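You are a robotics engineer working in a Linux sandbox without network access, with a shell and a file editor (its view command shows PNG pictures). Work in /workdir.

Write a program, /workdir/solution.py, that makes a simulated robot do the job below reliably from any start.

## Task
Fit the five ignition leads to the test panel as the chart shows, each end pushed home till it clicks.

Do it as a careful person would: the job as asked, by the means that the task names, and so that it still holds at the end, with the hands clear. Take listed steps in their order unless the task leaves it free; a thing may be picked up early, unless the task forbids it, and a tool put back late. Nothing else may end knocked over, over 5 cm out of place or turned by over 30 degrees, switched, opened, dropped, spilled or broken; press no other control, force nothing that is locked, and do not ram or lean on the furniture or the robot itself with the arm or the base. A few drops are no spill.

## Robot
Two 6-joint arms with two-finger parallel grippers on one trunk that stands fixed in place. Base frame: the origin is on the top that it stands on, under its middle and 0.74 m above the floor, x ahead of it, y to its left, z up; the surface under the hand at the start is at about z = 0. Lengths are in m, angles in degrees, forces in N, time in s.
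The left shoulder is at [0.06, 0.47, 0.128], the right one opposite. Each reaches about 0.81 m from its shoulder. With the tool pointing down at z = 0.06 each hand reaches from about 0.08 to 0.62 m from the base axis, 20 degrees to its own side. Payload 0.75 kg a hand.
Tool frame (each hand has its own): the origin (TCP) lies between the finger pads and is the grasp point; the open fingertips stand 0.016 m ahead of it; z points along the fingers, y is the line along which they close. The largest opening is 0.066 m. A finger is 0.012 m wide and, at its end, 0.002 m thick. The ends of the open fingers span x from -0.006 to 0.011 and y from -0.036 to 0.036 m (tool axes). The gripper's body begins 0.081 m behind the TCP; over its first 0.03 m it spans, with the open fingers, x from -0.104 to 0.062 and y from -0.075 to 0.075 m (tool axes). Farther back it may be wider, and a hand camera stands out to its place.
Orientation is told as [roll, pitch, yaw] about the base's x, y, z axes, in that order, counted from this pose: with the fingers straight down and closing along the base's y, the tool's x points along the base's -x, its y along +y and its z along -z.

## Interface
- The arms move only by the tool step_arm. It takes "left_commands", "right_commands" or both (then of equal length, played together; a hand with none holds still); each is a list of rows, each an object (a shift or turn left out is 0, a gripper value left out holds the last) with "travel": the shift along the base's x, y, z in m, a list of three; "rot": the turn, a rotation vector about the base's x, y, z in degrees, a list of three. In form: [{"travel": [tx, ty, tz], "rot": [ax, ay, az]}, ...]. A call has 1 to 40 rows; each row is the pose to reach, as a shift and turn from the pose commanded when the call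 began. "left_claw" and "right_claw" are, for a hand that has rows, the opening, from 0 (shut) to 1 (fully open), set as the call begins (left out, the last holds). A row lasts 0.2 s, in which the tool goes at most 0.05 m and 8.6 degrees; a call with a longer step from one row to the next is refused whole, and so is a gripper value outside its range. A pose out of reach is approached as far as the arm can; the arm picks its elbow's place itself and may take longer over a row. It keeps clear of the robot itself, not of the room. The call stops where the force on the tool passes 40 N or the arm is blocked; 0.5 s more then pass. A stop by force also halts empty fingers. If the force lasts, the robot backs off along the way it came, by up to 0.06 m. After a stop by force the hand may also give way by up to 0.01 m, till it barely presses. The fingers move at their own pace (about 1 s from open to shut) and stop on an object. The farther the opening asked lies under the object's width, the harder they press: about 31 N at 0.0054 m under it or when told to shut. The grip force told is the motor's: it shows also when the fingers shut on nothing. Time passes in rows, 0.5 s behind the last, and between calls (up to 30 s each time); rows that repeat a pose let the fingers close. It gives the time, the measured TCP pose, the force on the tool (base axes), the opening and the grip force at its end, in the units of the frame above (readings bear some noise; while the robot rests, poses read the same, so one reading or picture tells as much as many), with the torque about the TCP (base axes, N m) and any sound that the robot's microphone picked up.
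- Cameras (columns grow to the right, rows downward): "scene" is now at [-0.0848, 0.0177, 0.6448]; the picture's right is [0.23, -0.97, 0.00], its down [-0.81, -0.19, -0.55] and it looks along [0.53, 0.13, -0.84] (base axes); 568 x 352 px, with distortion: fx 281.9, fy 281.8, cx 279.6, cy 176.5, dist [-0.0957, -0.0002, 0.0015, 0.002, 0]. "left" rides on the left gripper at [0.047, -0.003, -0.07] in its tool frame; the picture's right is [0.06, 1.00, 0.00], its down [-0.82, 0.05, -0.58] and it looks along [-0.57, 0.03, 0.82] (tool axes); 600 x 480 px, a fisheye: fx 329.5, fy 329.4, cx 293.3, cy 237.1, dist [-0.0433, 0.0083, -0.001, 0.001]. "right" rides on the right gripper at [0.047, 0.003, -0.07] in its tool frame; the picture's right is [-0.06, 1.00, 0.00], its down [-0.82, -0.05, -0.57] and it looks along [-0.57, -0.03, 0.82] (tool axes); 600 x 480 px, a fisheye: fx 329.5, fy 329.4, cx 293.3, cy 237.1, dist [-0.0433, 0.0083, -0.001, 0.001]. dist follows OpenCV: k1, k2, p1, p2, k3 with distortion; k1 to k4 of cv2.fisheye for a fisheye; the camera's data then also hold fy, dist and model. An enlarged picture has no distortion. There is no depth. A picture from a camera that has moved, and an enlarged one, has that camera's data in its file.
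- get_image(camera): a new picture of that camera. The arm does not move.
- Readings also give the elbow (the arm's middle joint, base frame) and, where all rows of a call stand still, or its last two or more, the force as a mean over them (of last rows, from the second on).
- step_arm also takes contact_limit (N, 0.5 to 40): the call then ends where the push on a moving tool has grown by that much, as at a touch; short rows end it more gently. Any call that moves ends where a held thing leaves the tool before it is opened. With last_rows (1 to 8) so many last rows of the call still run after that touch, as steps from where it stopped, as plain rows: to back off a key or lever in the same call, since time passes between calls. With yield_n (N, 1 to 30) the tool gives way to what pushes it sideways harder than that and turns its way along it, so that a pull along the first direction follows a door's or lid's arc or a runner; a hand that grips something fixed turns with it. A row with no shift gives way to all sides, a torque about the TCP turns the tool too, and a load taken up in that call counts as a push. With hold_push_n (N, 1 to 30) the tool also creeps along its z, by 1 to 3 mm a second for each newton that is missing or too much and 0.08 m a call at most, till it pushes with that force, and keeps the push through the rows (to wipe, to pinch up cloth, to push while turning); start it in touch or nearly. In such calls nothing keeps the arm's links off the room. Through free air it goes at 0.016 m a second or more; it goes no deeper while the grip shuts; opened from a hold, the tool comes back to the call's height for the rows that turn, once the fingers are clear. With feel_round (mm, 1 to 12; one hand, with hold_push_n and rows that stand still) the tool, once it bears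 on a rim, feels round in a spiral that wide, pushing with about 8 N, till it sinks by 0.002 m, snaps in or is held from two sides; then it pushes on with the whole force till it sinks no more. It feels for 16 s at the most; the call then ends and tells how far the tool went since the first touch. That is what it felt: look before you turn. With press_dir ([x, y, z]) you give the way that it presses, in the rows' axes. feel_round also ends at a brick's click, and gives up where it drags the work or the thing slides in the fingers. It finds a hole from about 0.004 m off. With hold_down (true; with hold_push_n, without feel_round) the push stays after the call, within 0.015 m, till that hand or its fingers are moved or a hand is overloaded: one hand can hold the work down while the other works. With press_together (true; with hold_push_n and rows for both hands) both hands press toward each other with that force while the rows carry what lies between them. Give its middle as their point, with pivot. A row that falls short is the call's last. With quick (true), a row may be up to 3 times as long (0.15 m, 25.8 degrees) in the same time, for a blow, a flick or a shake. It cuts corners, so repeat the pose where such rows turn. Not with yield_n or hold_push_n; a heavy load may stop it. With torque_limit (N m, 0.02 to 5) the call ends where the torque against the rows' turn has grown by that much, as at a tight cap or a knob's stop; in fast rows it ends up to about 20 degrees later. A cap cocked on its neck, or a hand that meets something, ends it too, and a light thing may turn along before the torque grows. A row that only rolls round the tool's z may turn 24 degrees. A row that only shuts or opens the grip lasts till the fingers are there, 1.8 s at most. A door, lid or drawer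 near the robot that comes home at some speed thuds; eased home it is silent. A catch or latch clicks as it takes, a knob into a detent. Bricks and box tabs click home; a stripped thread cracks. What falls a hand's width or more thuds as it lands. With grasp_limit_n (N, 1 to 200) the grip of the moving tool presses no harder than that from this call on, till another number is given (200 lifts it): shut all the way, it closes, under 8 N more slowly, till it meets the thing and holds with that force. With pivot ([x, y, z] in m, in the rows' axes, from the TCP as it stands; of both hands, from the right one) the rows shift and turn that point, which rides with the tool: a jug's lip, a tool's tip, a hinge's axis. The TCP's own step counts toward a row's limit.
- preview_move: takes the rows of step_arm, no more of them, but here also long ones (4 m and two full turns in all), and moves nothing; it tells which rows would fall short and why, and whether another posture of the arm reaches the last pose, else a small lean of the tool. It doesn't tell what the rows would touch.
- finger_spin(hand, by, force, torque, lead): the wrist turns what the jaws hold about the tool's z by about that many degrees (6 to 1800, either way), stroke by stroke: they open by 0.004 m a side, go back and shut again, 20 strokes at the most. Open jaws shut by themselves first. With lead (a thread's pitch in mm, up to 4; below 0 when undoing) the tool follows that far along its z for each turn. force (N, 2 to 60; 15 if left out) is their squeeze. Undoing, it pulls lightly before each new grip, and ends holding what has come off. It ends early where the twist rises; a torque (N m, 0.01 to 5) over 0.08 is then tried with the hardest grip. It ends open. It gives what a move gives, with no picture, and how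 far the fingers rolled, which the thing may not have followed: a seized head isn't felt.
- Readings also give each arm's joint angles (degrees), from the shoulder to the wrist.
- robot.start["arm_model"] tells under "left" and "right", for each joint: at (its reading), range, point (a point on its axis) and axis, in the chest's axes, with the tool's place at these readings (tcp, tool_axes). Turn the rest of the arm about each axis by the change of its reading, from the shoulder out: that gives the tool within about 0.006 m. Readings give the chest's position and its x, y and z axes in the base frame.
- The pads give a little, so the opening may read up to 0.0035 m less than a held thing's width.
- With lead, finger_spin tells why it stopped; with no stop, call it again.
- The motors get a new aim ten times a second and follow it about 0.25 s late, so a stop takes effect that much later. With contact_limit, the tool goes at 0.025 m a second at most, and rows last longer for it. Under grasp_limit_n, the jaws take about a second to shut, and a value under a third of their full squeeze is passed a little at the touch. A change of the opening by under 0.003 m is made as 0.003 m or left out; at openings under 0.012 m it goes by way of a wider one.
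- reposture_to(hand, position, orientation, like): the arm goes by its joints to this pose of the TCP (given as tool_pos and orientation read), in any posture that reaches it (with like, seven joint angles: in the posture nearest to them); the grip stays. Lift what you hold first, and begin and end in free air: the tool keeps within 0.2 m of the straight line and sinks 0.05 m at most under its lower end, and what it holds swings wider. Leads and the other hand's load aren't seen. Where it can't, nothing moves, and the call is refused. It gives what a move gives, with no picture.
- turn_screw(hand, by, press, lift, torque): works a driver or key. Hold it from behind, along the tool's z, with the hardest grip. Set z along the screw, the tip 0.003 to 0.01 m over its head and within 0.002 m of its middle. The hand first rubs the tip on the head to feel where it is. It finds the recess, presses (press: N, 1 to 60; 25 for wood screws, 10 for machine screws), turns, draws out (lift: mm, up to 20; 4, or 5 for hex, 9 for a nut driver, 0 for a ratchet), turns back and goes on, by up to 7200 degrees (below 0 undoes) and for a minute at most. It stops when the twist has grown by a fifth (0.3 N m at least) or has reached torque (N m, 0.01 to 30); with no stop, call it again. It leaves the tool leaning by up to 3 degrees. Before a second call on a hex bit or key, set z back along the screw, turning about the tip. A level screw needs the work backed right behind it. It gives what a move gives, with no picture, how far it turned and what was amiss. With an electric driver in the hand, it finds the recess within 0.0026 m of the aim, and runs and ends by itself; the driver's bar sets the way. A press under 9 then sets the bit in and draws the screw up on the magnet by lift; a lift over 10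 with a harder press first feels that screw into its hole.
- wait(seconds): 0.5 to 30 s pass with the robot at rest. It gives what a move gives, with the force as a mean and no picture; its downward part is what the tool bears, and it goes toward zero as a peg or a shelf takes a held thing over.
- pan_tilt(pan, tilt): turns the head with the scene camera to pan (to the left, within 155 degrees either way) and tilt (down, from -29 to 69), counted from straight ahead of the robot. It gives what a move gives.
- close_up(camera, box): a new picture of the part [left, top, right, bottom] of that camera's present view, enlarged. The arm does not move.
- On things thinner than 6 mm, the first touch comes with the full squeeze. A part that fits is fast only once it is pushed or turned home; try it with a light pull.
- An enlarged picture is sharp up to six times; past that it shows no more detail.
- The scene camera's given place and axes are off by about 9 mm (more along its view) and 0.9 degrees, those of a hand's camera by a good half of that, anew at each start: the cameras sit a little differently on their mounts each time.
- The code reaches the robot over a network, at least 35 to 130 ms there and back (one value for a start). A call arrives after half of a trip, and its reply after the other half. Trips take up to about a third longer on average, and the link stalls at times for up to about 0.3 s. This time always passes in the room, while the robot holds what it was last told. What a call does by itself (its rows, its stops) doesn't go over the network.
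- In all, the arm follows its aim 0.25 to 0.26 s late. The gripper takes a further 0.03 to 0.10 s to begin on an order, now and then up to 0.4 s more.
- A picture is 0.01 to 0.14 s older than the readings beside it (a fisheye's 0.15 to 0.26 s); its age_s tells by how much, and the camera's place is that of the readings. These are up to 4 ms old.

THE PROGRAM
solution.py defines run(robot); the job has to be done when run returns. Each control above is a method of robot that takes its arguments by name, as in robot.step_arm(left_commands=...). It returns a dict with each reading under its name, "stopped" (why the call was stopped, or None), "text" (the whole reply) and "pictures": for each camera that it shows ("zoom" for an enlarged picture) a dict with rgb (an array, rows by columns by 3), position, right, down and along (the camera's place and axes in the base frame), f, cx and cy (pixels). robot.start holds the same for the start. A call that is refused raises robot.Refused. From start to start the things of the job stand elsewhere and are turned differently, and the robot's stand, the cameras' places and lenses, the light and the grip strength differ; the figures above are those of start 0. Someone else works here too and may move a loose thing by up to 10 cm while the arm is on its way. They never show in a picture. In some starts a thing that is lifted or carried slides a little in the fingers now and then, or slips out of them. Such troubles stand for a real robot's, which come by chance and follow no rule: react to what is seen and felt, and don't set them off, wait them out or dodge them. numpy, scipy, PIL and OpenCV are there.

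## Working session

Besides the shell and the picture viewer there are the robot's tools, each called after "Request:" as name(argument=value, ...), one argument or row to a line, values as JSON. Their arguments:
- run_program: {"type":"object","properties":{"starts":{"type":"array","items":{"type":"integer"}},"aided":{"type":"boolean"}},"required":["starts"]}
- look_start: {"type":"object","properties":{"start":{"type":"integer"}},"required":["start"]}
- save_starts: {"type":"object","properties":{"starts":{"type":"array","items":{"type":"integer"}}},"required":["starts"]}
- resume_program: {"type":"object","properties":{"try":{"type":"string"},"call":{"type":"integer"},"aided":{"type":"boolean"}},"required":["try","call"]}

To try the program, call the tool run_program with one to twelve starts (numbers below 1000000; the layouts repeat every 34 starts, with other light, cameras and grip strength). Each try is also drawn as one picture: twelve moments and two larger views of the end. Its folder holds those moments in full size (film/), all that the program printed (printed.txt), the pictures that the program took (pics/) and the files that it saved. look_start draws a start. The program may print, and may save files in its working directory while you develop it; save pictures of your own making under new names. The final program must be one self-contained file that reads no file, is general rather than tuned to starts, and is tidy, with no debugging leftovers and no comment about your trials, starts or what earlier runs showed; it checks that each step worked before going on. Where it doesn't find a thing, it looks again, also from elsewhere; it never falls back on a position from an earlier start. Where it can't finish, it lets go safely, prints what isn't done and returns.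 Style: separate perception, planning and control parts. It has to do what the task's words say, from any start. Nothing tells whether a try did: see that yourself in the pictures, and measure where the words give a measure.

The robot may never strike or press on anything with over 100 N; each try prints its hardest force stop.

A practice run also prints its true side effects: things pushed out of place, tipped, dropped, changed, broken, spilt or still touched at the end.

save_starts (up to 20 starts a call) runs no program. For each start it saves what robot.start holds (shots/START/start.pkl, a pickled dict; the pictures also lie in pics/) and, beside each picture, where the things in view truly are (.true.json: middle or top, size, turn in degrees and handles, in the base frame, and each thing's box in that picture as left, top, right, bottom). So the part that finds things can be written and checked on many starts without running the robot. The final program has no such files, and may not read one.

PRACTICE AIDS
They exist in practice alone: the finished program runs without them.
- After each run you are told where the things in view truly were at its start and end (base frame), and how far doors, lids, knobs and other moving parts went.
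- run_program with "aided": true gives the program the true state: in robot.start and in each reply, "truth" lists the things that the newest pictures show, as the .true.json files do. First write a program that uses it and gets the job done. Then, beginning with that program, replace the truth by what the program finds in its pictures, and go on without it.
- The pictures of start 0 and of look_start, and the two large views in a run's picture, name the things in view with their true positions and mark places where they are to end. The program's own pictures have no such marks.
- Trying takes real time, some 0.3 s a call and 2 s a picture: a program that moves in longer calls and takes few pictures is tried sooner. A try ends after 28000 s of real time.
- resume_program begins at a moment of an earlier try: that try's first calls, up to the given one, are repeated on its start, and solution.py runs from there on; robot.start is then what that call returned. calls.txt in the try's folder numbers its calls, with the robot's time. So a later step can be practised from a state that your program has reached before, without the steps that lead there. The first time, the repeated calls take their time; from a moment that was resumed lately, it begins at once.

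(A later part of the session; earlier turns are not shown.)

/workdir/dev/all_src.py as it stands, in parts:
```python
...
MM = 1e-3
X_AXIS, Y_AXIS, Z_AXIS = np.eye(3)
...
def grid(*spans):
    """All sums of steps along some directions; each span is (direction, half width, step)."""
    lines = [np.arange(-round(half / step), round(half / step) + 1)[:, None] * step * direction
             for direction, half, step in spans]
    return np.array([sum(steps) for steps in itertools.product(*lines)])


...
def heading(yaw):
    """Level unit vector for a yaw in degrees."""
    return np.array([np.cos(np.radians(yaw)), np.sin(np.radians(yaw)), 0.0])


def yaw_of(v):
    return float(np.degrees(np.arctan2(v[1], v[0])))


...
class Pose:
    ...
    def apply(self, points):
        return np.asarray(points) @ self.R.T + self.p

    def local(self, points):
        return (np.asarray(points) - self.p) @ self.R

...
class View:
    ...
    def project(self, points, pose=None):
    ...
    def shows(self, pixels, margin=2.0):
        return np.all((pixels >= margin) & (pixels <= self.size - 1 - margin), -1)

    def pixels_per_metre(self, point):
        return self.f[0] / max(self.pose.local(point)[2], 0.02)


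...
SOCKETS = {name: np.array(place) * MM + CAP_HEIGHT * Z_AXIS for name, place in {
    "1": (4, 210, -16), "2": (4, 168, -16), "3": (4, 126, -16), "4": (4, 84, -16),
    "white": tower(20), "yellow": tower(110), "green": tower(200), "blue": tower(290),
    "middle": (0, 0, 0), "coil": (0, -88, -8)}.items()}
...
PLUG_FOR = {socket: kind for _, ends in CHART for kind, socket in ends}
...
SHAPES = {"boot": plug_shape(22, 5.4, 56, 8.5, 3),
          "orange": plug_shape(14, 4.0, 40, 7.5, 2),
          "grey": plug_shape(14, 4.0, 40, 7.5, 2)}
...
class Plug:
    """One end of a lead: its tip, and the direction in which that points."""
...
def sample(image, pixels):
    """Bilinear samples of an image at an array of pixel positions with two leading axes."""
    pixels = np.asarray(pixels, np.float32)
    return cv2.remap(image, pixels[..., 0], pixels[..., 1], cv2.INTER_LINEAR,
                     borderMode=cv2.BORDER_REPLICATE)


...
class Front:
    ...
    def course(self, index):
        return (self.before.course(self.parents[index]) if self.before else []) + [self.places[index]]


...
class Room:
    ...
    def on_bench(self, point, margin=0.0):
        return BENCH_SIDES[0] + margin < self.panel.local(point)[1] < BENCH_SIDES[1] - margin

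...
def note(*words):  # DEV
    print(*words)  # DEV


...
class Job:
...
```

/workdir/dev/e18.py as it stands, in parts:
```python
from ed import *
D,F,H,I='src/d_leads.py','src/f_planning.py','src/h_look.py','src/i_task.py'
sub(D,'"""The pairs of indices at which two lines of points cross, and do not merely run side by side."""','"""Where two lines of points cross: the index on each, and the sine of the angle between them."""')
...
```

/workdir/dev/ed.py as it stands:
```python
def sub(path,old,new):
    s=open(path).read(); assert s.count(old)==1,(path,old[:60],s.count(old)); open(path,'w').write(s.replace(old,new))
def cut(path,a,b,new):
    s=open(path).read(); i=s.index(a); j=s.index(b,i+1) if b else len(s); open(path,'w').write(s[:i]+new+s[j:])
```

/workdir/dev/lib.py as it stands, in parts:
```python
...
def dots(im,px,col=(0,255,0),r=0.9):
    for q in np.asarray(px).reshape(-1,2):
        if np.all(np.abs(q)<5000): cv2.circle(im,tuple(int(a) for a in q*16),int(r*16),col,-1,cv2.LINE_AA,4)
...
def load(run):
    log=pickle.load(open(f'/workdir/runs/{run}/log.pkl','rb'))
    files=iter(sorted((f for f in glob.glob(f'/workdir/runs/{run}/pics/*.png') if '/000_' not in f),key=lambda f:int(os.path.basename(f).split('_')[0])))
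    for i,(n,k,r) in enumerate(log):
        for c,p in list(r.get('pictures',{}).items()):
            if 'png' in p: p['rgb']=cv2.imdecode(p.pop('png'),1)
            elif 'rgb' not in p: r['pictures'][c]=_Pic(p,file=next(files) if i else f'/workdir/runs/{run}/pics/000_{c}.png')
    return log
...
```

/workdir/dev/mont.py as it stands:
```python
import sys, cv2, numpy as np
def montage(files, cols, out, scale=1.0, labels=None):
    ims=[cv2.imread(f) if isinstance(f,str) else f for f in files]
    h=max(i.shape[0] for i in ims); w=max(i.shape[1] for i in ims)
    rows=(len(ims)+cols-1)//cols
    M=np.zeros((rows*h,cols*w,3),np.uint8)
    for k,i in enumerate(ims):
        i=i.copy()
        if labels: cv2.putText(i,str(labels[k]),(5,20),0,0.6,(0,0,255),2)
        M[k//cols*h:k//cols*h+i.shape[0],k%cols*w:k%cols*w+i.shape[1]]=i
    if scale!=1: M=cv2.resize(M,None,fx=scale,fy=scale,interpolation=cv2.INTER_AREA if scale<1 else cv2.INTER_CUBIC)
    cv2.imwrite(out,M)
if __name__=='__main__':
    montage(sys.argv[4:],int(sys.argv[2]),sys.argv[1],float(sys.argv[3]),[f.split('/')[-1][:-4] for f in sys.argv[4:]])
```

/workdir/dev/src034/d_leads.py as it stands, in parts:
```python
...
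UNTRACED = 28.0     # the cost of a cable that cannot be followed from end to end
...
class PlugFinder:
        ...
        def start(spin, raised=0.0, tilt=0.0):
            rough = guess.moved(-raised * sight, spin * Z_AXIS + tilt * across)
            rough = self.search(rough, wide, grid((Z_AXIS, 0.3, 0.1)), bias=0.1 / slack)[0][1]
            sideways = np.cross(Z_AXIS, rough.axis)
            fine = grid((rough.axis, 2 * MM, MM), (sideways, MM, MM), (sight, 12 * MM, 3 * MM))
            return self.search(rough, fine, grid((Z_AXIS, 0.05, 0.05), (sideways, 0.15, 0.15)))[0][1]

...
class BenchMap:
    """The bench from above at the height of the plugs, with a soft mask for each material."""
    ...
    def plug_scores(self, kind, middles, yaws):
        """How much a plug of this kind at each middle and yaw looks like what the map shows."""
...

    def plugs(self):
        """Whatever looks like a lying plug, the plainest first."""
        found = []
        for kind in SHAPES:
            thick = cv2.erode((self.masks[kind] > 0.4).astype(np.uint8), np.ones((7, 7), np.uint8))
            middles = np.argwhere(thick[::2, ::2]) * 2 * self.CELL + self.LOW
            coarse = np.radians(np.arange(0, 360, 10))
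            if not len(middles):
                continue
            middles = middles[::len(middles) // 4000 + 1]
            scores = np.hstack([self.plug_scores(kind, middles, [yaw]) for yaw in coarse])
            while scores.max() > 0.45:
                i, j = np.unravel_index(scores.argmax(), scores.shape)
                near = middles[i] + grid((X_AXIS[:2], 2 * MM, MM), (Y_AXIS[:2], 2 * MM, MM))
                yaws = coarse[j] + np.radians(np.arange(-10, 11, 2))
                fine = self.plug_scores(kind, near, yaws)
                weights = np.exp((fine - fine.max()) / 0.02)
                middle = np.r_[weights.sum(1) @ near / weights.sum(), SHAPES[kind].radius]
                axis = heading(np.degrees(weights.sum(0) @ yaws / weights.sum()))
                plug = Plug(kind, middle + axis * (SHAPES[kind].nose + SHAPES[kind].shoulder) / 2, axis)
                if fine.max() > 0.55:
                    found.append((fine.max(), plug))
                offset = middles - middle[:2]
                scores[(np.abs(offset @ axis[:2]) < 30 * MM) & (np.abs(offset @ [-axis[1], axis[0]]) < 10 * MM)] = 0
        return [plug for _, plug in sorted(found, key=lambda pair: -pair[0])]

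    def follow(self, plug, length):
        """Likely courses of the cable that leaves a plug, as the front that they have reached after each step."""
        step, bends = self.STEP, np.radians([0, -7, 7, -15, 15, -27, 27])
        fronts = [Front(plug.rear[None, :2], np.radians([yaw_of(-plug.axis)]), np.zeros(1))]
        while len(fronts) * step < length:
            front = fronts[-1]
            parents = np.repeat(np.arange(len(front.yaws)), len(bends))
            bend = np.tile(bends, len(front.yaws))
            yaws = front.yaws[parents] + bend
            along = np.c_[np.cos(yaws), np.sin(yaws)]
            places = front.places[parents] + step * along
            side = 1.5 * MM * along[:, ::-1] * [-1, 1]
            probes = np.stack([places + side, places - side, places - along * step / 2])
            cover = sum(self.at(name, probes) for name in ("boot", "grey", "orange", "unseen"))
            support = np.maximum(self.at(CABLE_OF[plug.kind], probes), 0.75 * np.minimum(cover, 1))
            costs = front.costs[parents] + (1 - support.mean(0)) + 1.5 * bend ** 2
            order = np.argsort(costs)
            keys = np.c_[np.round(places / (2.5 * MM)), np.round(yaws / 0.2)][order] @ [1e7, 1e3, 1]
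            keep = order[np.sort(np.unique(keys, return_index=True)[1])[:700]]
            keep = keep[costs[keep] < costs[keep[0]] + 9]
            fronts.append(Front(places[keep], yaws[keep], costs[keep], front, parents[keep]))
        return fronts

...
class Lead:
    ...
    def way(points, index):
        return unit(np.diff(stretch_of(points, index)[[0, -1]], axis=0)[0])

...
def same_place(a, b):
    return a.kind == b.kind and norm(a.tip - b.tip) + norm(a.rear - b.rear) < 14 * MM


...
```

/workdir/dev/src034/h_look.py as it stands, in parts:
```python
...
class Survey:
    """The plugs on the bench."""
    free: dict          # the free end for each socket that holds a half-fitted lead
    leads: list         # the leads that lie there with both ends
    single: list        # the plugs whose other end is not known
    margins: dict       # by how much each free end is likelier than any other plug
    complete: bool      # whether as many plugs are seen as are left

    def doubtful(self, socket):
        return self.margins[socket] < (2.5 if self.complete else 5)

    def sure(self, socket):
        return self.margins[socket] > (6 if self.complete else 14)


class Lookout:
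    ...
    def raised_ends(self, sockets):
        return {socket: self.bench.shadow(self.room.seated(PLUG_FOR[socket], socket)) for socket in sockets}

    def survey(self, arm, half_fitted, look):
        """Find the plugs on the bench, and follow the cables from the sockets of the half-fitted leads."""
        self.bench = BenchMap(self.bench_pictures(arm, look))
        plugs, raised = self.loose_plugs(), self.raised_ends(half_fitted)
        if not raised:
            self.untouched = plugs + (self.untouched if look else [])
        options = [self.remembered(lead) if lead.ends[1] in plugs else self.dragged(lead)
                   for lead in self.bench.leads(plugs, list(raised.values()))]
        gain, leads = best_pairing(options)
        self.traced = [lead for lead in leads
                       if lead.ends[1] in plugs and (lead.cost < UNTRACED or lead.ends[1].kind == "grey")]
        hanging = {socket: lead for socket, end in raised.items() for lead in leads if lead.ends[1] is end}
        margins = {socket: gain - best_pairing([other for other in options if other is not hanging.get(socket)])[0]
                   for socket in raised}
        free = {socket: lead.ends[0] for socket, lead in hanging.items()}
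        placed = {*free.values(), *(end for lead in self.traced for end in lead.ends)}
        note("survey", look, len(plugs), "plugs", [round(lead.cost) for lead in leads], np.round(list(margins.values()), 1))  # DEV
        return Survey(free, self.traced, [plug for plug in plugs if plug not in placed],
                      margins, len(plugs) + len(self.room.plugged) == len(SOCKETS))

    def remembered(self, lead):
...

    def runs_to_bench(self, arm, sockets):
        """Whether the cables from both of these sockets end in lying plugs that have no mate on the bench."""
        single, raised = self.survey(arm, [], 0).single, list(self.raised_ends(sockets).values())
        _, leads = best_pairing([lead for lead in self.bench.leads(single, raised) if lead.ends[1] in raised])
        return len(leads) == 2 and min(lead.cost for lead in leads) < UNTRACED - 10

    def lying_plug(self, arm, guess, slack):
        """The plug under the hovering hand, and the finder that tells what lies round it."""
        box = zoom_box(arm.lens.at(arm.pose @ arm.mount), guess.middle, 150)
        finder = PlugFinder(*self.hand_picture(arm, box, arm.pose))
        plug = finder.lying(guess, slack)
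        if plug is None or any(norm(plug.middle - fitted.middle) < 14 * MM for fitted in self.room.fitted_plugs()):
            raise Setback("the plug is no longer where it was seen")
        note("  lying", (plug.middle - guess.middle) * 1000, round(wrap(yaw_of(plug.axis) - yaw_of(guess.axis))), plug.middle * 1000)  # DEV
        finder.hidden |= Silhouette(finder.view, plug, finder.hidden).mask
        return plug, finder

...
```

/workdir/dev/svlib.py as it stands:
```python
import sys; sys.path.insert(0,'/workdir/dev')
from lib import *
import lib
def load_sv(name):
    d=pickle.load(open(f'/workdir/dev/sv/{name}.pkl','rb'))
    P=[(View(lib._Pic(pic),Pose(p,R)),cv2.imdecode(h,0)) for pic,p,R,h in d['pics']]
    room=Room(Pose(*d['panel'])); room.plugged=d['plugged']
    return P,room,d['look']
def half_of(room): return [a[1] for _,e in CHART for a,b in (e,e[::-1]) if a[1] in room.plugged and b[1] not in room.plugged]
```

View /workdir/view/m1.png

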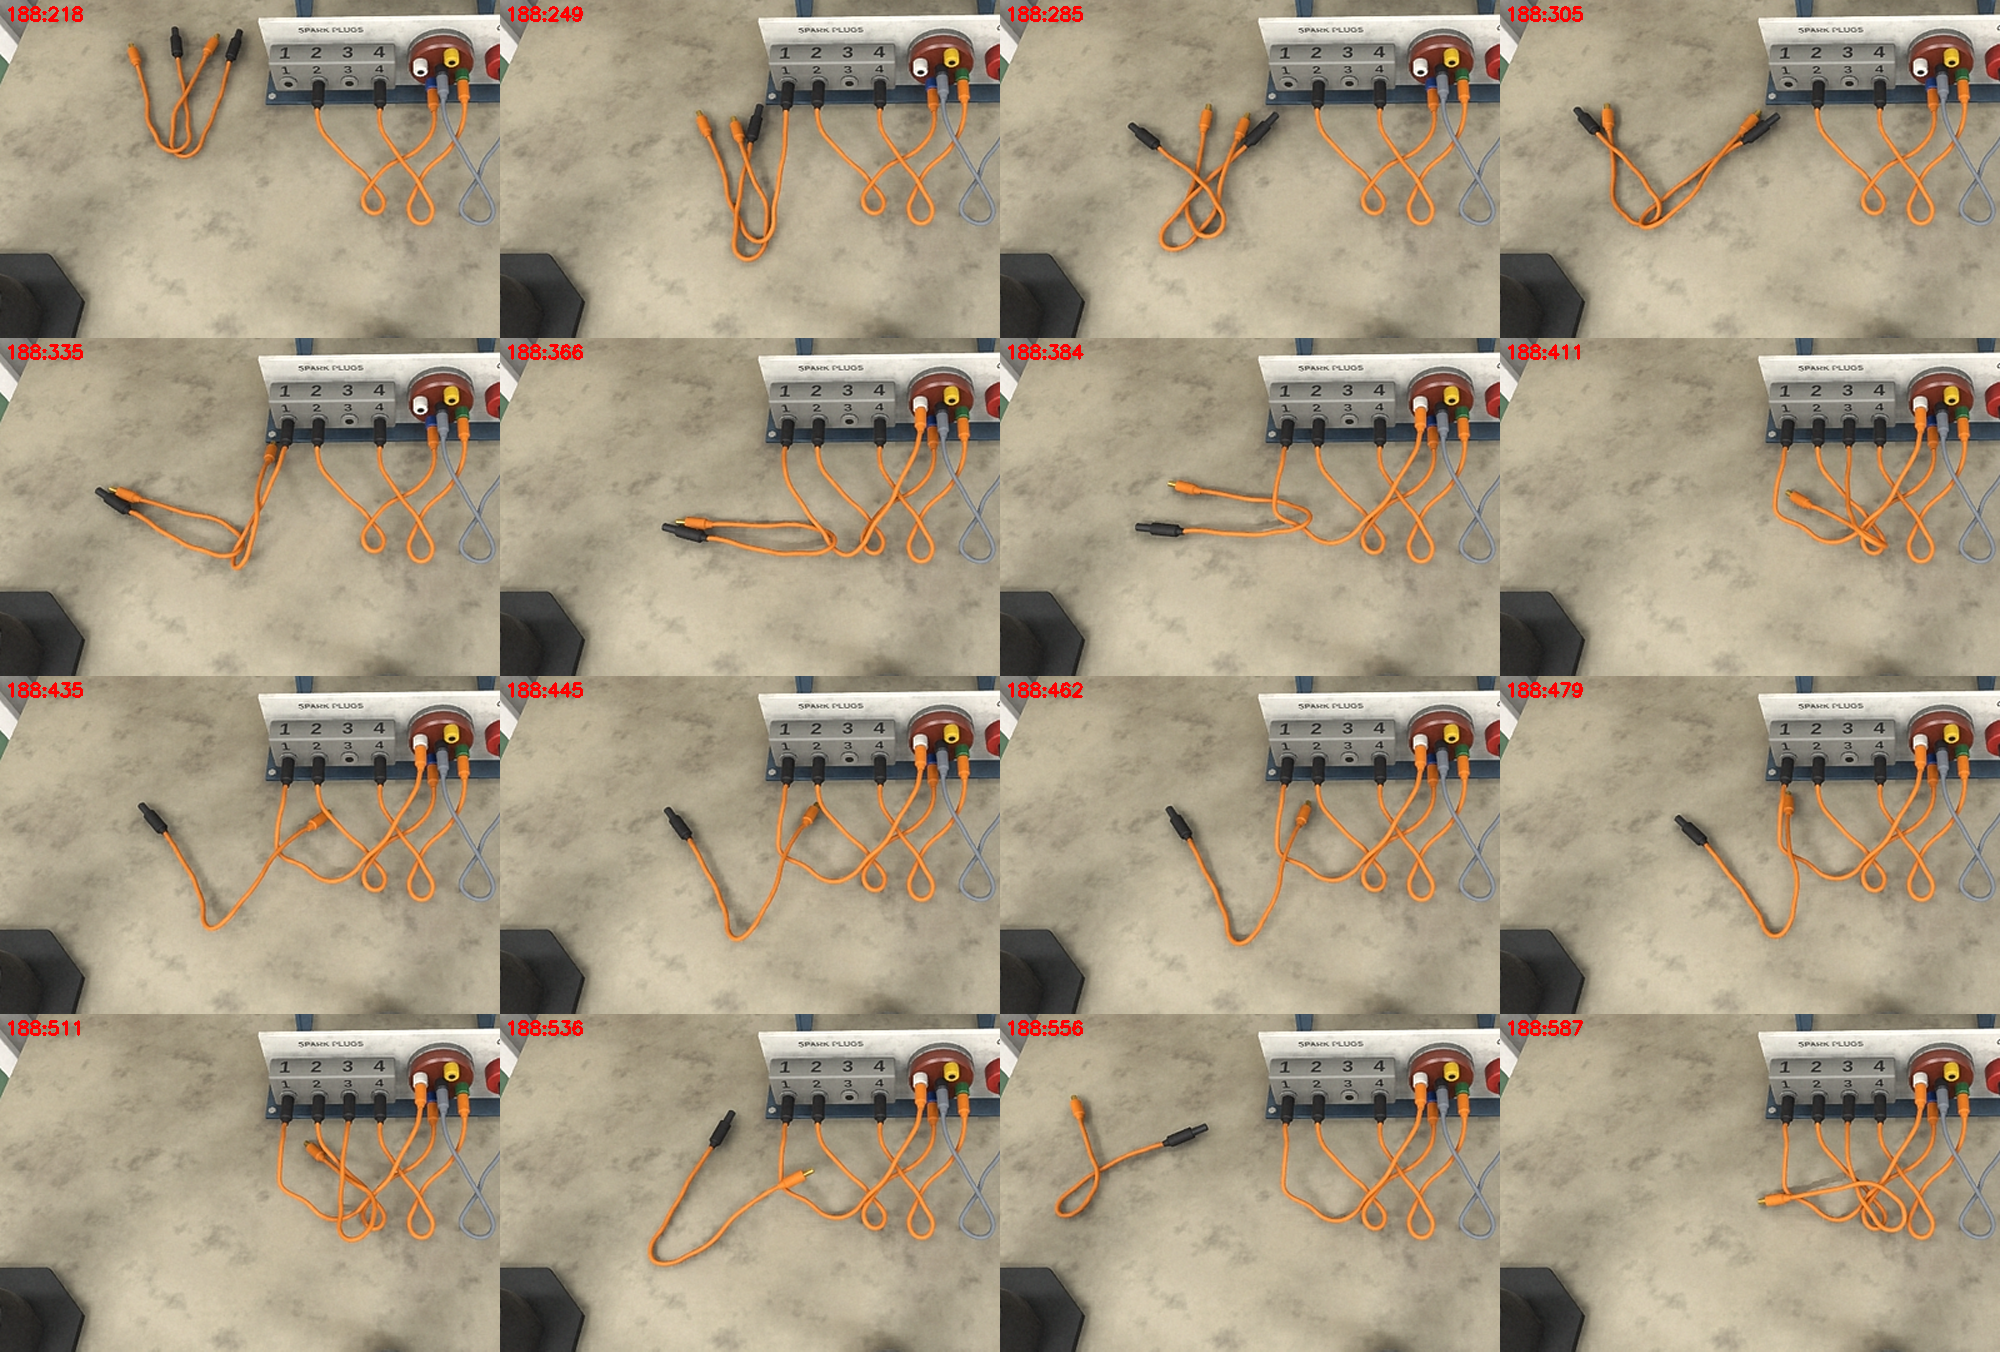

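```bash
cd /workdir/dev && cat > st1.py <<'E'
import sys; sys.path.insert(0,'/workdir/dev')
from lib import *
log=load(sys.argv[1])
idx=[i for i,l in enumerate(log) if isinstance(l[2],dict) and l[2].get('stopped')]
print(idx)
for k in idx:
    for i in range(k-2,k+3):
        n,a,r=log[i][:3]
        h='left' if 'left_commands' in a else 'right'
        print(i,n,len(a.get(h+'_commands',[])),r.get(h+'_tool_pos'),r.get(h+'_wrist_force'),r.get(h+'_joint angles'),r.get(h+'_opening'),r.get('stopped'))
    a=log[k][1]; h='left' if 'left_commands' in a else 'right'
    for row in a[h+'_commands']: print(np.round(np.array(row['travel'])*1000),np.round(row['rot']))
E
python st1.py 034_start188; cat /tmp/d188.txt /tmp/d228.txt
```

```text
[55, 57, 475, 502]
53 step_arm 5 [0.3565, 0.095, 0.0721] [-22.6, 4.6, -0.6] [60.3, 20.8, 0.0, 95.5, -26.3, 53.9, 75.1] 0.0155 None
54 step_arm 5 [0.3593, 0.0955, 0.0723] [-21.0, 3.8, -6.4] [60.0, 21.1, 0.0, 95.2, -26.5, 54.0, 74.5] 0.0155 None
55 step_arm 8 [0.3594, 0.0954, 0.0726] [1.2, 0.5, 0.3] [60.0, 21.0, 0.0, 95.2, -26.4, 53.9, 74.3] 0.0155 stopped in row 4 (left hand): the arm was blocked; the commanded pose is now the measured one
56 step_arm 7 [0.3619, 0.0953, 0.0722] [-21.2, 5.1, -5.2] [59.8, 21.3, 0.0, 94.9, -26.6, 53.9, 74.4] 0.0155 None
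57 step_arm 8 [0.3617, 0.0951, 0.0725] [0.0, 0.8, 0.1] [59.8, 21.2, 0.0, 94.9, -26.6, 53.9, 74.5] 0.0155 stopped in row 6 (left hand): the arm was blocked; the commanded pose is now the measured one
[9. 6. 3.] [ 0. -1.  1.]
[9. 6. 3.] [ 0. -1.  1.]
[9. 6. 3.] [ 0. -1.  1.]
[9. 6. 3.] [ 0. -1.  1.]
[9. 6. 3.] [ 0. -1.  1.]
[9. 6. 3.] [ 0. -1.  1.]
[9. 6. 3.] [ 0. -1.  1.]
[9. 6. 3.] [ 0. -1.  1.]
55 step_arm 8 [0.3594, 0.0954, 0.0726] [1.2, 0.5, 0.3] [60.0, 21.0, 0.0, 95.2, -26.4, 53.9, 74.3] 0.0155 stopped in row 4 (left hand): the arm was blocked; the commanded pose is now the measured one
56 step_arm 7 [0.3619, 0.0953, 0.0722] [-21.2, 5.1, -5.2] [59.8, 21.3, 0.0, 94.9, -26.6, 53.9, 74.4] 0.0155 None
57 step_arm 8 [0.3617, 0.0951, 0.0725] [0.0, 0.8, 0.1] [59.8, 21.2, 0.0, 94.9, -26.6, 53.9, 74.5] 0.0155 stopped in row 6 (left hand): the arm was blocked; the commanded pose is now the measured one
58 step_arm 2 [0.3617, 0.0951, 0.0725] [0.5, 0.3, -0.5] [59.8, 21.2, 0.0, 94.9, -26.6, 53.9, 74.4] 0.0155 None
59 step_arm 2 [0.3617, 0.0951, 0.0725] [-1.2, 0.3, -0.6] [59.8, 21.2, 0.0, 94.9, -26.6, 53.9, 74.4] 0.0155 None
[8. 6. 3.] [ 0. -1.  1.]
[8. 6. 3.] [ 0. -1.  1.]
[8. 6. 3.] [ 0. -1.  1.]
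[8. 6. 3.] [ 0. -1.  1.]
[8. 6. 3.] [ 0. -1.  1.]
[8. 6. 3.] [ 0. -1.  1.]
[8. 6. 3.] [ 0. -1.  1.]
[8. 6. 3.] [ 0. -1.  1.]
473 step_arm 5 [0.3063, 0.1211, 0.0659] [0.0, -0.1, -8.0] [55.8, 17.3, 0.0, 98.7, -2.5, 60.8, 48.5] 0.0049 None
474 step_arm 2 [0.3059, 0.1215, 0.0659] [-1.7, 3.5, -5.9] [55.8, 17.3, 0.0, 98.7, -2.4, 60.9, 48.6] 0.0049 None
475 step_arm 31 [0.2981, 0.1551, 0.0944] [-0.4, -0.3, -5.9] [54.7, 10.6, 0.0, 102.6, -3.9, 65.3, 50.2] 0.005 stopped in row 9 (left hand): the force on the tool passed its limit at 40 N (the readings are from after the stop); the commanded pose is now the measured one
476 step_arm 1 [0.2975, 0.1531, 0.0946] [-0.1, 0.4, -1.1] [54.9, 10.7, 0.0, 102.5, -3.7, 65.2, 50.0] 0.0301 None
477 step_arm 25 [0.2448, 0.4741, 0.3346] [-1.6, -0.5, -5.2] [-3.6, -28.5, 0.0, 96.1, 2.4, 113.0, -2.6] 0.0301 None
[-11.   1.   2.] [-0. -0. -0.]
[-9. -2. 22.] [-1. -0. -0.]
[-10.  -2.  37.] [-1. -0. -0.]
[-10.  -2.  52.] [-1. -0. -0.]
[-10.  -2.  67.] [-1. -0. -1.]
[-10.  22.  62.] [-0. -1.  2.]
[-10.  41.  62.] [-0. -2.  4.]
[-10.  61.  61.] [-1. -3.  7.]
[-11.  80.  61.] [-1. -4.  9.]
[-11. 100.  61.] [-1. -4. 11.]
[-11. 119.  60.] [-1. -5. 13.]
[-11. 139.  60.] [-1. -6. 15.]
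[-12. 158.  60.] [-1. -7. 17.]
[-12. 177.  60.] [-0. -8. 19.]
[-12. 197.  59.] [-0. -9. 21.]
[-12. 216.  59.] [ -0. -10.  23.]
[-13. 235.  59.] [  0. -11.  25.]
[-13. 255.  59.] [  0. -12.  27.]
[-13. 274.  59.] [  1. -13.  29.]
[-13. 293.  58.] [  1. -13.  31.]
[-13. 313.  58.] [  1. -14.  33.]
[-13. 332.  58.] [  2. -15.  35.]
[-14. 331.  37.] [  3. -14.  35.]
[-14. 331.  20.] [  3. -14.  35.]
[-14. 332.   3.] [  3. -14.  35.]
[-14. 333. -14.] [  3. -14.  35.]
[  9. 332.  -9.] [  2. -15.  35.]
[ 27. 332. -10.] [  2. -15.  35.]
[ 45. 333. -10.] [  2. -15.  35.]
[ 63. 333. -10.] [  2. -15.  35.]
[ 63. 333. -10.] [  2. -15.  35.]
500 step_arm 8 [0.3563, 0.0526, 0.0731] [-24.3, 9.3, 0.3] [62.9, 27.4, 0.0, 84.5, -25.5, 59.1, 75.7] 0.0148 None
501 step_arm 5 [0.3568, 0.0522, 0.0731] [-22.0, 8.5, -1.7] [62.9, 27.6, 0.0, 84.2, -25.5, 59.4, 76.0] 0.0148 None
502 step_arm 8 [0.3568, 0.0522, 0.0734] [-0.4, 2.1, -2.1] [62.9, 27.6, 0.0, 84.2, -25.5, 59.5, 75.8] 0.0148 stopped in row 4 (left hand): the arm was blocked; the commanded pose is now the measured one
503 step_arm 7 [0.3614, 0.0527, 0.0729] [-26.0, 11.6, 2.8] [62.3, 27.6, 0.0, 84.2, -25.4, 58.6, 74.8] 0.0148 None
504 step_arm 8 [0.3614, 0.0527, 0.0728] [-24.7, 5.8, 2.8] [62.3, 27.6, 0.0, 84.2, -25.4, 58.6, 74.7] 0.0148 None
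[18. 13.  5.] [ 0. -1.  2.]
[18. 13.  5.] [ 0. -1.  2.]
[18. 13.  5.] [ 0. -1.  2.]
[18. 13.  5.] [ 0. -1.  2.]
[18. 13.  5.] [ 0. -1.  2.]
[18. 13.  5.] [ 0. -1.  2.]
[18. 13.  5.] [ 0. -1.  2.]
[18. 13.  5.] [ 0. -1.  2.]
```

```bash
cd /workdir && cat dev/ed.py; cat dev/lib.py | head -60; sleep 420; cat /tmp/d188.txt /tmp/d228.txt; ls dev/sv | wc -l
```

```text
def sub(path,old,new):
    s=open(path).read(); assert s.count(old)==1,(path,old[:60],s.count(old)); open(path,'w').write(s.replace(old,new))
def cut(path,a,b,new):
    s=open(path).read(); i=s.index(a); j=s.index(b,i+1) if b else len(s); open(path,'w').write(s[:i]+new+s[j:])
import sys,pickle,glob,os,json
sys.path.insert(0,'/workdir/dev')
exec(compile(''.join(open(f).read() for f in sorted(glob.glob('/workdir/src/[a-y]*.py'))),'/workdir/dev/all_src.py','exec'))
open('/workdir/dev/all_src.py','w').write(''.join(open(f).read() for f in sorted(glob.glob('/workdir/src/[a-y]*.py'))))
from mont import montage
np.set_printoptions(precision=2,suppress=True,linewidth=200)
def tool(r,h): return Pose(np.array(r[h+'_tool_pos']),Rotation.from_euler('xyz',r[h+'_orientation'],degrees=True).as_matrix()@TOOL_DOWN)
def dots(im,px,col=(0,255,0),r=0.9):
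    for q in np.asarray(px).reshape(-1,2):
        if np.all(np.abs(q)<5000): cv2.circle(im,tuple(int(a) for a in q*16),int(r*16),col,-1,cv2.LINE_AA,4)
class _Pic(dict):
    def __missing__(s,k):
        if k=='rgb': return np.ascontiguousarray(cv2.imread(s['file'])[:,:,::-1])
        raise KeyError(k)
def load(run):
    log=pickle.load(open(f'/workdir/runs/{run}/log.pkl','rb'))
    files=iter(sorted((f for f in glob.glob(f'/workdir/runs/{run}/pics/*.png') if '/000_' not in f),key=lambda f:int(os.path.basename(f).split('_')[0])))
    for i,(n,k,r) in enumerate(log):
        for c,p in list(r.get('pictures',{}).items()):
            if 'png' in p: p['rgb']=cv2.imdecode(p.pop('png'),1)
            elif 'rgb' not in p: r['pictures'][c]=_Pic(p,file=next(files) if i else f'/workdir/runs/{run}/pics/000_{c}.png')
    return log
class Done(BaseException): pass
class Replay:
    class Refused(Exception): pass
    def __init__(s,run,stop=None): s.log=load(run); s.start=s.log[0][2]; s.i=0; s.stop=stop or len(s.log)-1
    def __getattr__(s,name):
        def f(**k):
            if s.i>=s.stop: raise Done()
            s.i+=1; n,kk,r=s.log[s.i]
            if n!=name: print('DIVERGED at',s.i,n,name); raise Done()
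            return r
        return f
def show_plug(view,hidden,*plugs):
    im=view.rgb[:,:,::-1].copy()
    for p,c in zip(plugs,((0,0,255),(0,255,0),(255,255,0))):
        if p is not None: dots(im,view.project(Silhouette(view,p,hidden).points),c,0.7)
    return im
def view_of(r): return View(list(r['pictures'].values())[0])
034_start188 616 617
034_start154 738 739
034_start228 345 346
034_start163 340 341
034_start185 346 347
034_start165 402 403
034_start172 423 424
034_start167 338 339
034_start182 407 408
1095
```

```bash
cd /workdir && python - <<'E'
import sys; sys.path.insert(0,'dev')
from ed import *
p='src/d_leads.py'
cut(p,'    def plugs(self):','    def follow(self','''    def plug_near(self, kind, middle, yaw):
        """The plug that fits the map best near this middle and yaw, after its score."""
        near = middle + grid((heading(yaw)[:2], 10 * MM, MM), (heading(yaw + 90)[:2], 2 * MM, MM))
        yaws = yaw + np.arange(-10, 11, 2)
        scores = self.plug_scores(kind, near, np.radians(yaws))
        weights = np.exp((scores - scores.max()) / 0.02)
        middle = np.r_[weights.sum(1) @ near / weights.sum(), SHAPES[kind].radius]
        axis = heading(weights.sum(0) @ yaws / weights.sum())
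        return scores.max(), Plug(kind, middle + axis * (SHAPES[kind].nose + SHAPES[kind].shoulder) / 2, axis)

    def plugs(self):
        """Whatever looks like a lying plug, the plainest first. Its rear is the end that a cable leaves smoothly."""
        found = []
        yaws = np.arange(0, 360, 10)
        for kind in SHAPES:
            thick = cv2.erode((self.masks[kind] > 0.4).astype(np.uint8), np.ones((7, 7), np.uint8))
            middles = np.argwhere(thick[::2, ::2]) * 2 * self.CELL + self.LOW
            if not len(middles):
                continue
            middles = middles[::len(middles) // 4000 + 1]
            scores = np.hstack([self.plug_scores(kind, middles, np.radians([yaw])) for yaw in yaws])
            while scores.max() > 0.45:
                i, j = np.unravel_index(scores.argmax(), scores.shape)
                ways = [self.plug_near(kind, middles[i], yaws[j] + turned) for turned in (0, 180)]
                score, plug = max(ways, key=lambda way: way[0] - 0.1 * self.follow(way[1], 0.05)[-1].costs[0])
                if plug is ways[1][1] and max(ways[0][0], score) > 0.55: note("  flipped", kind, plug.tip * 1000, [(round(way[0], 2), round(self.follow(way[1], 0.05)[-1].costs[0], 1)) for way in ways])  # DEV
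                if score > 0.55:
                    found.append((score, plug))
                offset, axis = middles - plug.middle[:2], plug.axis
                scores[(np.abs(offset @ axis[:2]) < 30 * MM) & (np.abs(offset @ [-axis[1], axis[0]]) < 10 * MM)] = 0
        return [plug for _, plug in sorted(found, key=lambda pair: -pair[0])]

''')
E
cat > dev/or2.py <<'E'
from svlib import *
import time
OLD={}
exec(''.join(open(f).read() for f in sorted(glob.glob('/workdir/dev/src034/[a-d]*.py'))),OLD)
lib.note=lambda *a:None
names=sorted(os.path.basename(f)[:-4] for f in glob.glob('sv/03*.pkl'))[int(sys.argv[1])::2]
for n in names:
    try: P,room,look=load_sv(n); B=BenchMap(P)
    except Exception as e: continue
    left=[k for s,k in PLUG_FOR.items() if s not in room.plugged]
    def loose(seen):
        seen=[p for p in seen if room.on_bench(p.tip)]
        return [p for k in SHAPES for p in [p for p in seen if p.kind==k][:left.count(k)]]
    new=loose(B.plugs()); old=loose(OLD['BenchMap'].plugs(B))
    a=[p for p in new if not any(same_place(p,q) for q in old)]; b=[p for p in old if not any(same_place(p,q) for q in new)]
    d=lambda p:(p.kind[0],*np.round(room.panel.local(p.middle)[:2]*1000).astype(int).tolist(),round(yaw_of(p.axis)))
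    if a or b: print(n,look,len(left),'new',[d(p) for p in a],'old',[d(p) for p in b],flush=True)
print('done',len(names))
E
cd dev; (timeout 1500 python or2.py 0 > /tmp/o0.txt 2>&1 &); timeout 560 python or2.py 1 > /tmp/o1.txt 2>&1; cat /tmp/o0.txt /tmp/o1.txt | sort
```

```text
031_start58_357 2 2 new [('b', -288, 513, 69)] old []
031_start58_393 2 2 new [('b', -283, 512, 72)] old []
031_start58_452 2 2 new [] old [('o', -39, 19, -172)]
031_start58_488 2 2 new [('b', -285, 511, 68)] old []
031_start58_506 2 2 new [('o', -89, 95, -123)] old []
031_start62_1165 2 3 new [('b', -294, 510, 73)] old []
031_start63_349 0 4 new [('b', -109, 67, -71)] old [('b', -107, 64, 109)]
031_start63_391 0 4 new [('b', -111, 130, -62)] old [('b', -112, 133, 122)]
031_start63_395 1 4 new [('b', -112, 131, -59)] old [('b', -111, 131, 127)]
031_start65_031 0 10 new [('b', 66, 521, -14)] old [('b', 117, 290, 178)]
031_start65_035 1 10 new [('b', 66, 521, -14)] old [('b', 117, 290, 178)]
031_start65_040 2 10 new [('b', 66, 521, -14)] old [('b', 117, 290, 178)]
031_start65_178 0 6 new [('b', 66, 521, -14)] old [('b', 121, 288, 3)]
031_start65_196 0 6 new [('b', 66, 521, -14)] old [('b', 121, 288, 3)]
031_start65_249 0 4 new [('b', 66, 521, -14)] old [('b', 121, 288, 3)]
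032_start104_190 1 6 new [('b', -51, 262, 165)] old [('b', -59, 266, -18)]
032_start92_603 1 1 new [('o', -75, 45, 117)] old [('o', -94, 72, -50)]
032_start92_688 3 1 new [('o', -93, 161, 60)] old []
033_start133_075 0 9 new [('b', 116, 287, 4)] old [('b', 111, 295, -147)]
033_start133_101 0 8 new [('b', 117, 287, 4)] old [('b', 110, 295, -147)]
033_start133_167 0 8 new [('b', 117, 287, 4)] old [('b', 110, 295, -147)]
033_start133_171 1 8 new [('b', 117, 287, 4)] old [('b', 110, 295, -147)]
033_start133_176 2 8 new [('b', 117, 287, 4)] old [('b', 111, 295, -147)]
033_start133_181 3 8 new [('b', 117, 287, 4)] old [('b', 110, 295, -147)]
033_start133_202 0 8 new [('b', 117, 287, 4)] old [('b', 110, 295, -147)]
033_start133_233 1 7 new [('b', 118, 287, 4)] old []
033_start133_293 0 7 new [('b', 116, 287, 4)] old [('b', 110, 295, -147)]
033_start133_385 0 4 new [('b', 116, 287, 4)] old [('b', 110, 295, -148)]
033_start138_186 2 6 new [] old [('b', -232, -477, 148)]
033_start160_495 1 4 new [('o', -108, 210, -6)] old [('o', -107, 210, 171)]
033_start160_505 3 4 new [('o', -97, 202, 169)] old [('o', -135, 226, 1)]
033_start160_573 0 2 new [('o', -95, 202, -9)] old [('o', -99, 203, 169)]
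034_start156_500 2 2 new [('b', -22, 78, 105)] old []
034_start156_635 1 2 new [] old [('b', -5, 42, -68)]
034_start167_031 0 10 new [('b', 106, 292, -6)] old [('b', 115, 291, 179)]
034_start167_035 1 10 new [('b', 106, 292, -6)] old [('b', 115, 291, 179)]
034_start167_040 2 10 new [('b', 106, 292, -6)] old [('b', 115, 291, 179)]
034_start167_045 3 10 new [('b', 106, 292, -6)] old [('b', 115, 291, 179)]
034_start167_099 0 8 new [('b', 116, 288, 4)] old [('b', 111, 295, -150)]
034_start188_480 0 2 new [] old [('o', -29, 219, 9)]
done 526
done 526
```

```bash
cd /workdir/dev && cat > or3.py <<'E'
from svlib import *
lib.note=lambda *a:None
ims=[];lab=[]
for spec in sys.argv[1:]:
    n,k,x,y,yaw=spec.split(','); kind={'b':'boot','o':'orange','g':'grey'}[k]
    P,room,look=load_sv(n); B=BenchMap(P)
    m=room.panel.apply([float(x)*MM,float(y)*MM,0])
    ways=[B.plug_near(kind,m[:2],float(yaw)+t) for t in (0,180)]
    print(spec,[(round(float(s),2),np.round([B.follow(p,L)[-1].costs[0] for L in (0.025,0.05,0.1)],1)) for s,p in ways])
    v=next(v for v,h in P if v.shows(v.project(m)) and not sample(h,v.project(m)[None,None]).any())
    c=v.project(m+0.007*Z_AXIS); r=0.075*v.pixels_per_metre(m); k=160/r
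    A=np.array([[k,0,160-k*c[0]],[0,k,160-k*c[1]]])
    im=cv2.warpAffine(np.ascontiguousarray(v.rgb[:,:,::-1]),A,(320,320),flags=cv2.INTER_CUBIC)
    for (s,p),col in zip(ways,((0,255,0),(255,0,0))):
        cs=np.insert(np.array(B.follow(p,0.05)[-1].course(0)),2,0.007,axis=1)
        dots(im,v.project(cs)@A[:,:2].T+A[:,2],col,1.5)
    ims.append(im); lab.append(n[4:])
montage(ims,5,'/workdir/view/m1.png',1.0,lab)
E
python or3.py 034_start156_233,b,-100,347,-109 034_start156_237,b,-98,348,-92 031_start63_349,b,-109,67,-71 031_start63_391,b,-111,130,-62 031_start65_031,b,117,290,178 031_start65_178,b,121,288,3 032_start104_190,b,-51,262,165 032_start92_603,o,-75,45,117 033_start133_075,b,116,287,4 033_start160_495,o,-108,210,-6 033_start160_573,o,-95,202,-9 034_start167_031,b,106,292,-6 034_start188_480,o,-29,219,9 031_start58_357,b,-288,513,69 031_start65_031,b,66,521,-14
```

```text
034_start156_233,b,-100,347,-109 [(0.94, array([0.6, 0.7, 0.8])), (0.79, array([0.1, 0.1, 0.2]))]
034_start156_237,b,-98,348,-92 [(0.97, array([0.8, 0.9, 1. ])), (0.82, array([0. , 0. , 0.1]))]
031_start63_349,b,-109,67,-71 [(0.7, array([0. , 0. , 0.1])), (0.7, array([0.6, 1. , 1.7]))]
031_start63_391,b,-111,130,-62 [(0.69, array([0. , 0. , 0.1])), (0.65, array([0.8, 1.3, 1.4]))]
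031_start65_031,b,117,290,178 [(0.66, array([1.7, 2.9, 5.5])), (0.6, array([1.8, 2.3, 2.3]))]
031_start65_178,b,121,288,3 [(0.69, array([0.3, 0.5, 0.6])), (0.57, array([2.3, 3.6, 6.1]))]
032_start104_190,b,-51,262,165 [(0.82, array([0.2, 0.2, 0.8])), (0.8, array([0.3, 0.3, 0.3]))]
032_start92_603,o,-75,45,117 [(0.63, array([0.1, 0.2, 2.5])), (0.46, array([0.2, 0.2, 0.7]))]
033_start133_075,b,116,287,4 [(0.64, array([0.4, 0.6, 0.7])), (0.61, array([2. , 3.3, 5.8]))]
033_start160_495,o,-108,210,-6 [(0.62, array([0. , 0. , 0.3])), (0.6, array([0. , 0.1, 0.6]))]
033_start160_573,o,-95,202,-9 [(0.56, array([0. , 0. , 1.2])), (0.56, array([0. , 0.1, 1.1]))]
034_start167_031,b,106,292,-6 [(0.71, array([0.7, 1. , 1. ])), (0.66, array([1.9, 3.2, 5.7]))]
034_start188_480,o,-29,219,9 [(0.56, array([0. , 0.1, 0.2])), (0.42, array([0.8, 2.1, 4.6]))]
031_start58_357,b,-288,513,69 [(0.55, array([1.2, 2.7, 5.2])), (0.44, array([1. , 2.2, 4.8]))]
031_start65_031,b,66,521,-14 [(0.81, array([0.3, 0.3, 0.3])), (0.5, array([ 4.,  9., 19.]))]
```

View /workdir/view/m1.png

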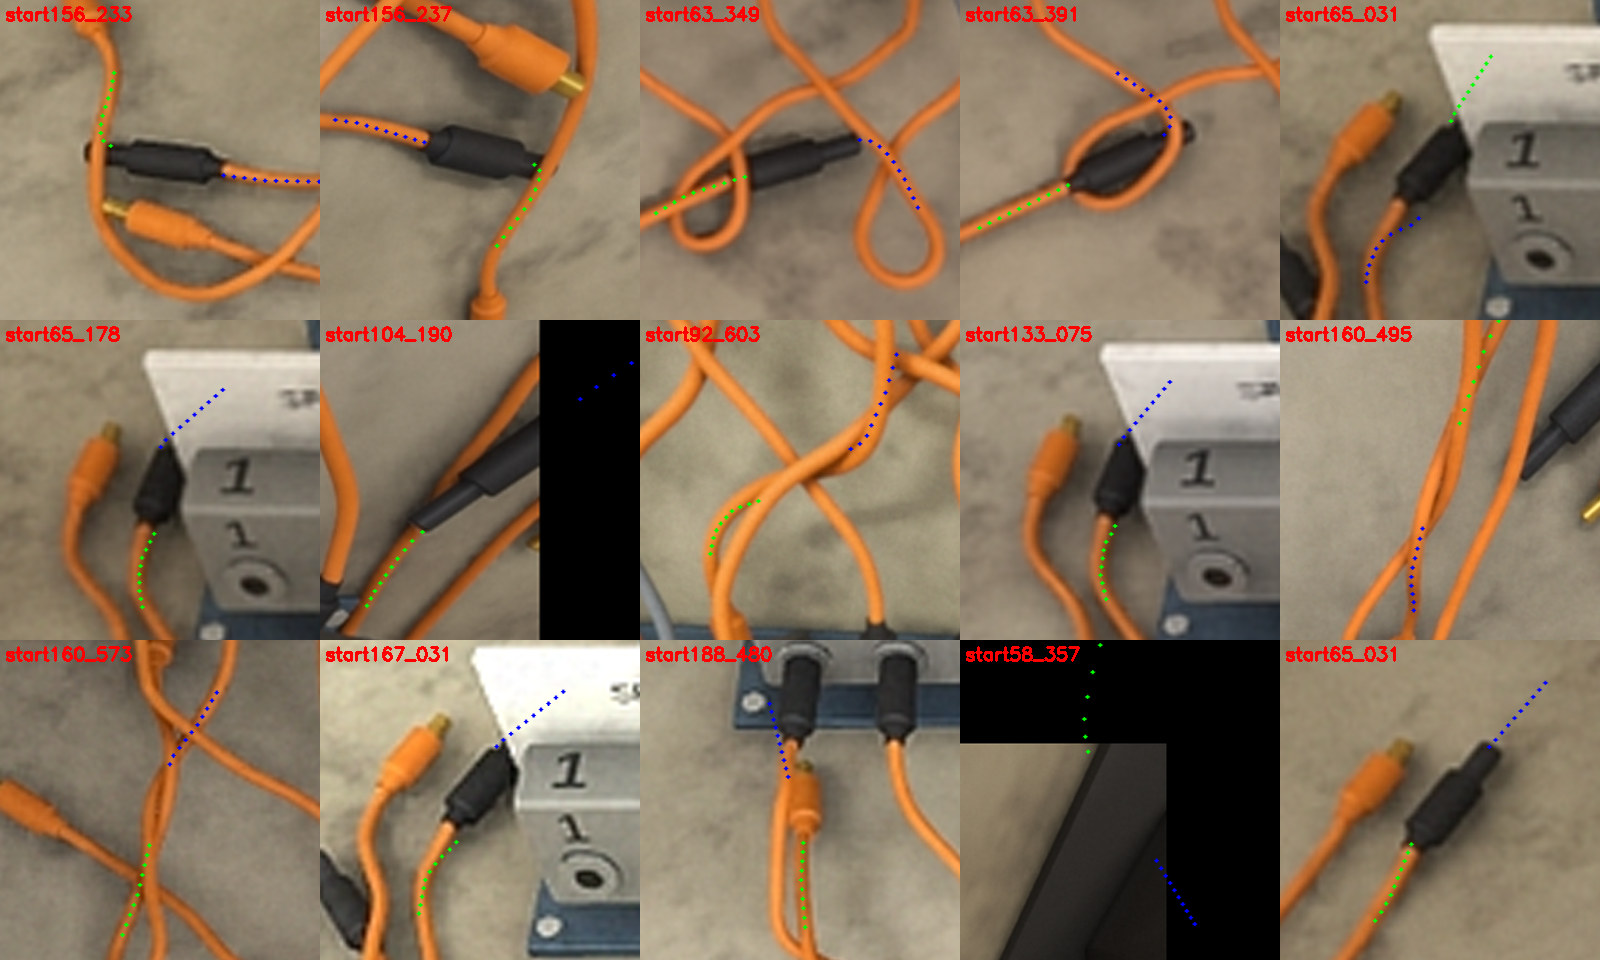

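```bash
cd /workdir && python - <<'E'
import sys; sys.path.insert(0,'dev')
from ed import *
p='src/d_leads.py'
sub(p,'way[0] - 0.1 * self.follow(way[1], 0.05)[-1].costs[0])\n','way[0] - 0.4 * self.follow(way[1], 25 * MM)[-1].costs[0])\n')
cut(p,'                if plug is ways[1][1] and','                if score > 0.55:','')
p='src/h_look.py'
sub(p,'''    complete: bool      # whether as many plugs are seen as are left
''','''    complete: bool      # whether as many plugs are seen as are left
    stray: str          # the socket of a lead that passes for fitted, but whose cable seems to end in a single plug
''')
sub(p,'''        placed = {*free.values(), *(end for lead in self.traced for end in lead.ends)}
''','''        placed = {*free.values(), *(end for lead in self.traced for end in lead.ends)}
        single = [plug for plug in plugs if plug not in placed]
''')
sub(p,'''        return Survey(free, self.traced, [plug for plug in plugs if plug not in placed],
                      margins, len(plugs) + len(self.room.plugged) == len(SOCKETS))
''','''        return Survey(free, self.traced, single, margins, len(plugs) + len(self.room.plugged) == len(SOCKETS),
                      self.source_of(single, [socket for socket in self.room.plugged if socket not in raised]))
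''')
cut(p,'    def runs_to_bench(','    def lying_plug(','''    def source_of(self, plugs, sockets):
        """That one of the sockets from which a cable most plainly runs to one of these lying plugs, or None."""
        raised = {end: socket for socket, end in self.raised_ends(sockets if plugs else []).items()}
        leads = [lead for lead in self.bench.leads(plugs, list(raised))
                 if lead.ends[1] in raised and lead.cost < UNTRACED - 10]
        if leads: note("  strays", [(lead.ends[0].kind, raised[lead.ends[1]], round(lead.cost)) for lead in leads])  # DEV
        return raised[min(leads, key=lambda lead: lead.cost).ends[1]] if leads else None

''')
E
cat > dev/or4.py <<'E'
from svlib import *
OLD={}
exec(''.join(open(f).read() for f in sorted(glob.glob('/workdir/dev/src034/[a-d]*.py'))),OLD)
N=[]
lib.note=lambda *a:N.append(a)
class R: start=pickle.load(open('/workdir/shots/0/start.pkl','rb'))
names=sorted(os.path.basename(f)[:-4] for f in glob.glob('sv/03*.pkl'))[int(sys.argv[1])::2]
for n in names:
    try: P,room,look=load_sv(n); P[0][0].rgb
    except Exception as e: continue
    job=Job(R); L=job.lookout; job.room=L.room=room
    L.bench_pictures=lambda arm,look:P
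    N.clear(); s=L.survey(None,half_of(room),0); B=L.bench
    if s.stray: print(n,look,'STRAY',half_of(room),s.complete,len(s.single),len(s.leads),N[-1][1],flush=True)
    left=[k for s,k in PLUG_FOR.items() if s not in room.plugged]
    def loose(seen):
        seen=[p for p in seen if room.on_bench(p.tip)]
        return [p for k in SHAPES for p in [p for p in seen if p.kind==k][:left.count(k)]]
    new=loose(B.plugs()); old=loose(OLD['BenchMap'].plugs(B))
    a=[p for p in new if not any(same_place(p,q) for q in old)]; b=[p for p in old if not any(same_place(p,q) for q in new)]
    d=lambda p:(p.kind[0],*np.round(room.panel.local(p.middle)[:2]*1000).astype(int).tolist(),round(yaw_of(p.axis)))
    if a and b: print(n,look,len(left),'new',[d(p) for p in a],'old',[d(p) for p in b],flush=True)
print('done',len(names))
E
cd dev; (timeout 2500 python or4.py 0 > /tmp/o0.txt 2>&1 &); timeout 2500 python or4.py 1 > /tmp/o1.txt 2>&1; sleep 20; cat /tmp/o0.txt /tmp/o1.txt | sort | grep -v "STRAY\|start133\|start167\|start65_"; cat /tmp/o0.txt /tmp/o1.txt | sort | grep "STRAY" | cut -d_ -f1,2 | uniq -c
```

```text
Still running in the background as job /tmp/bash_jobs.1000/46c526f67563 (pid 9208).
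```

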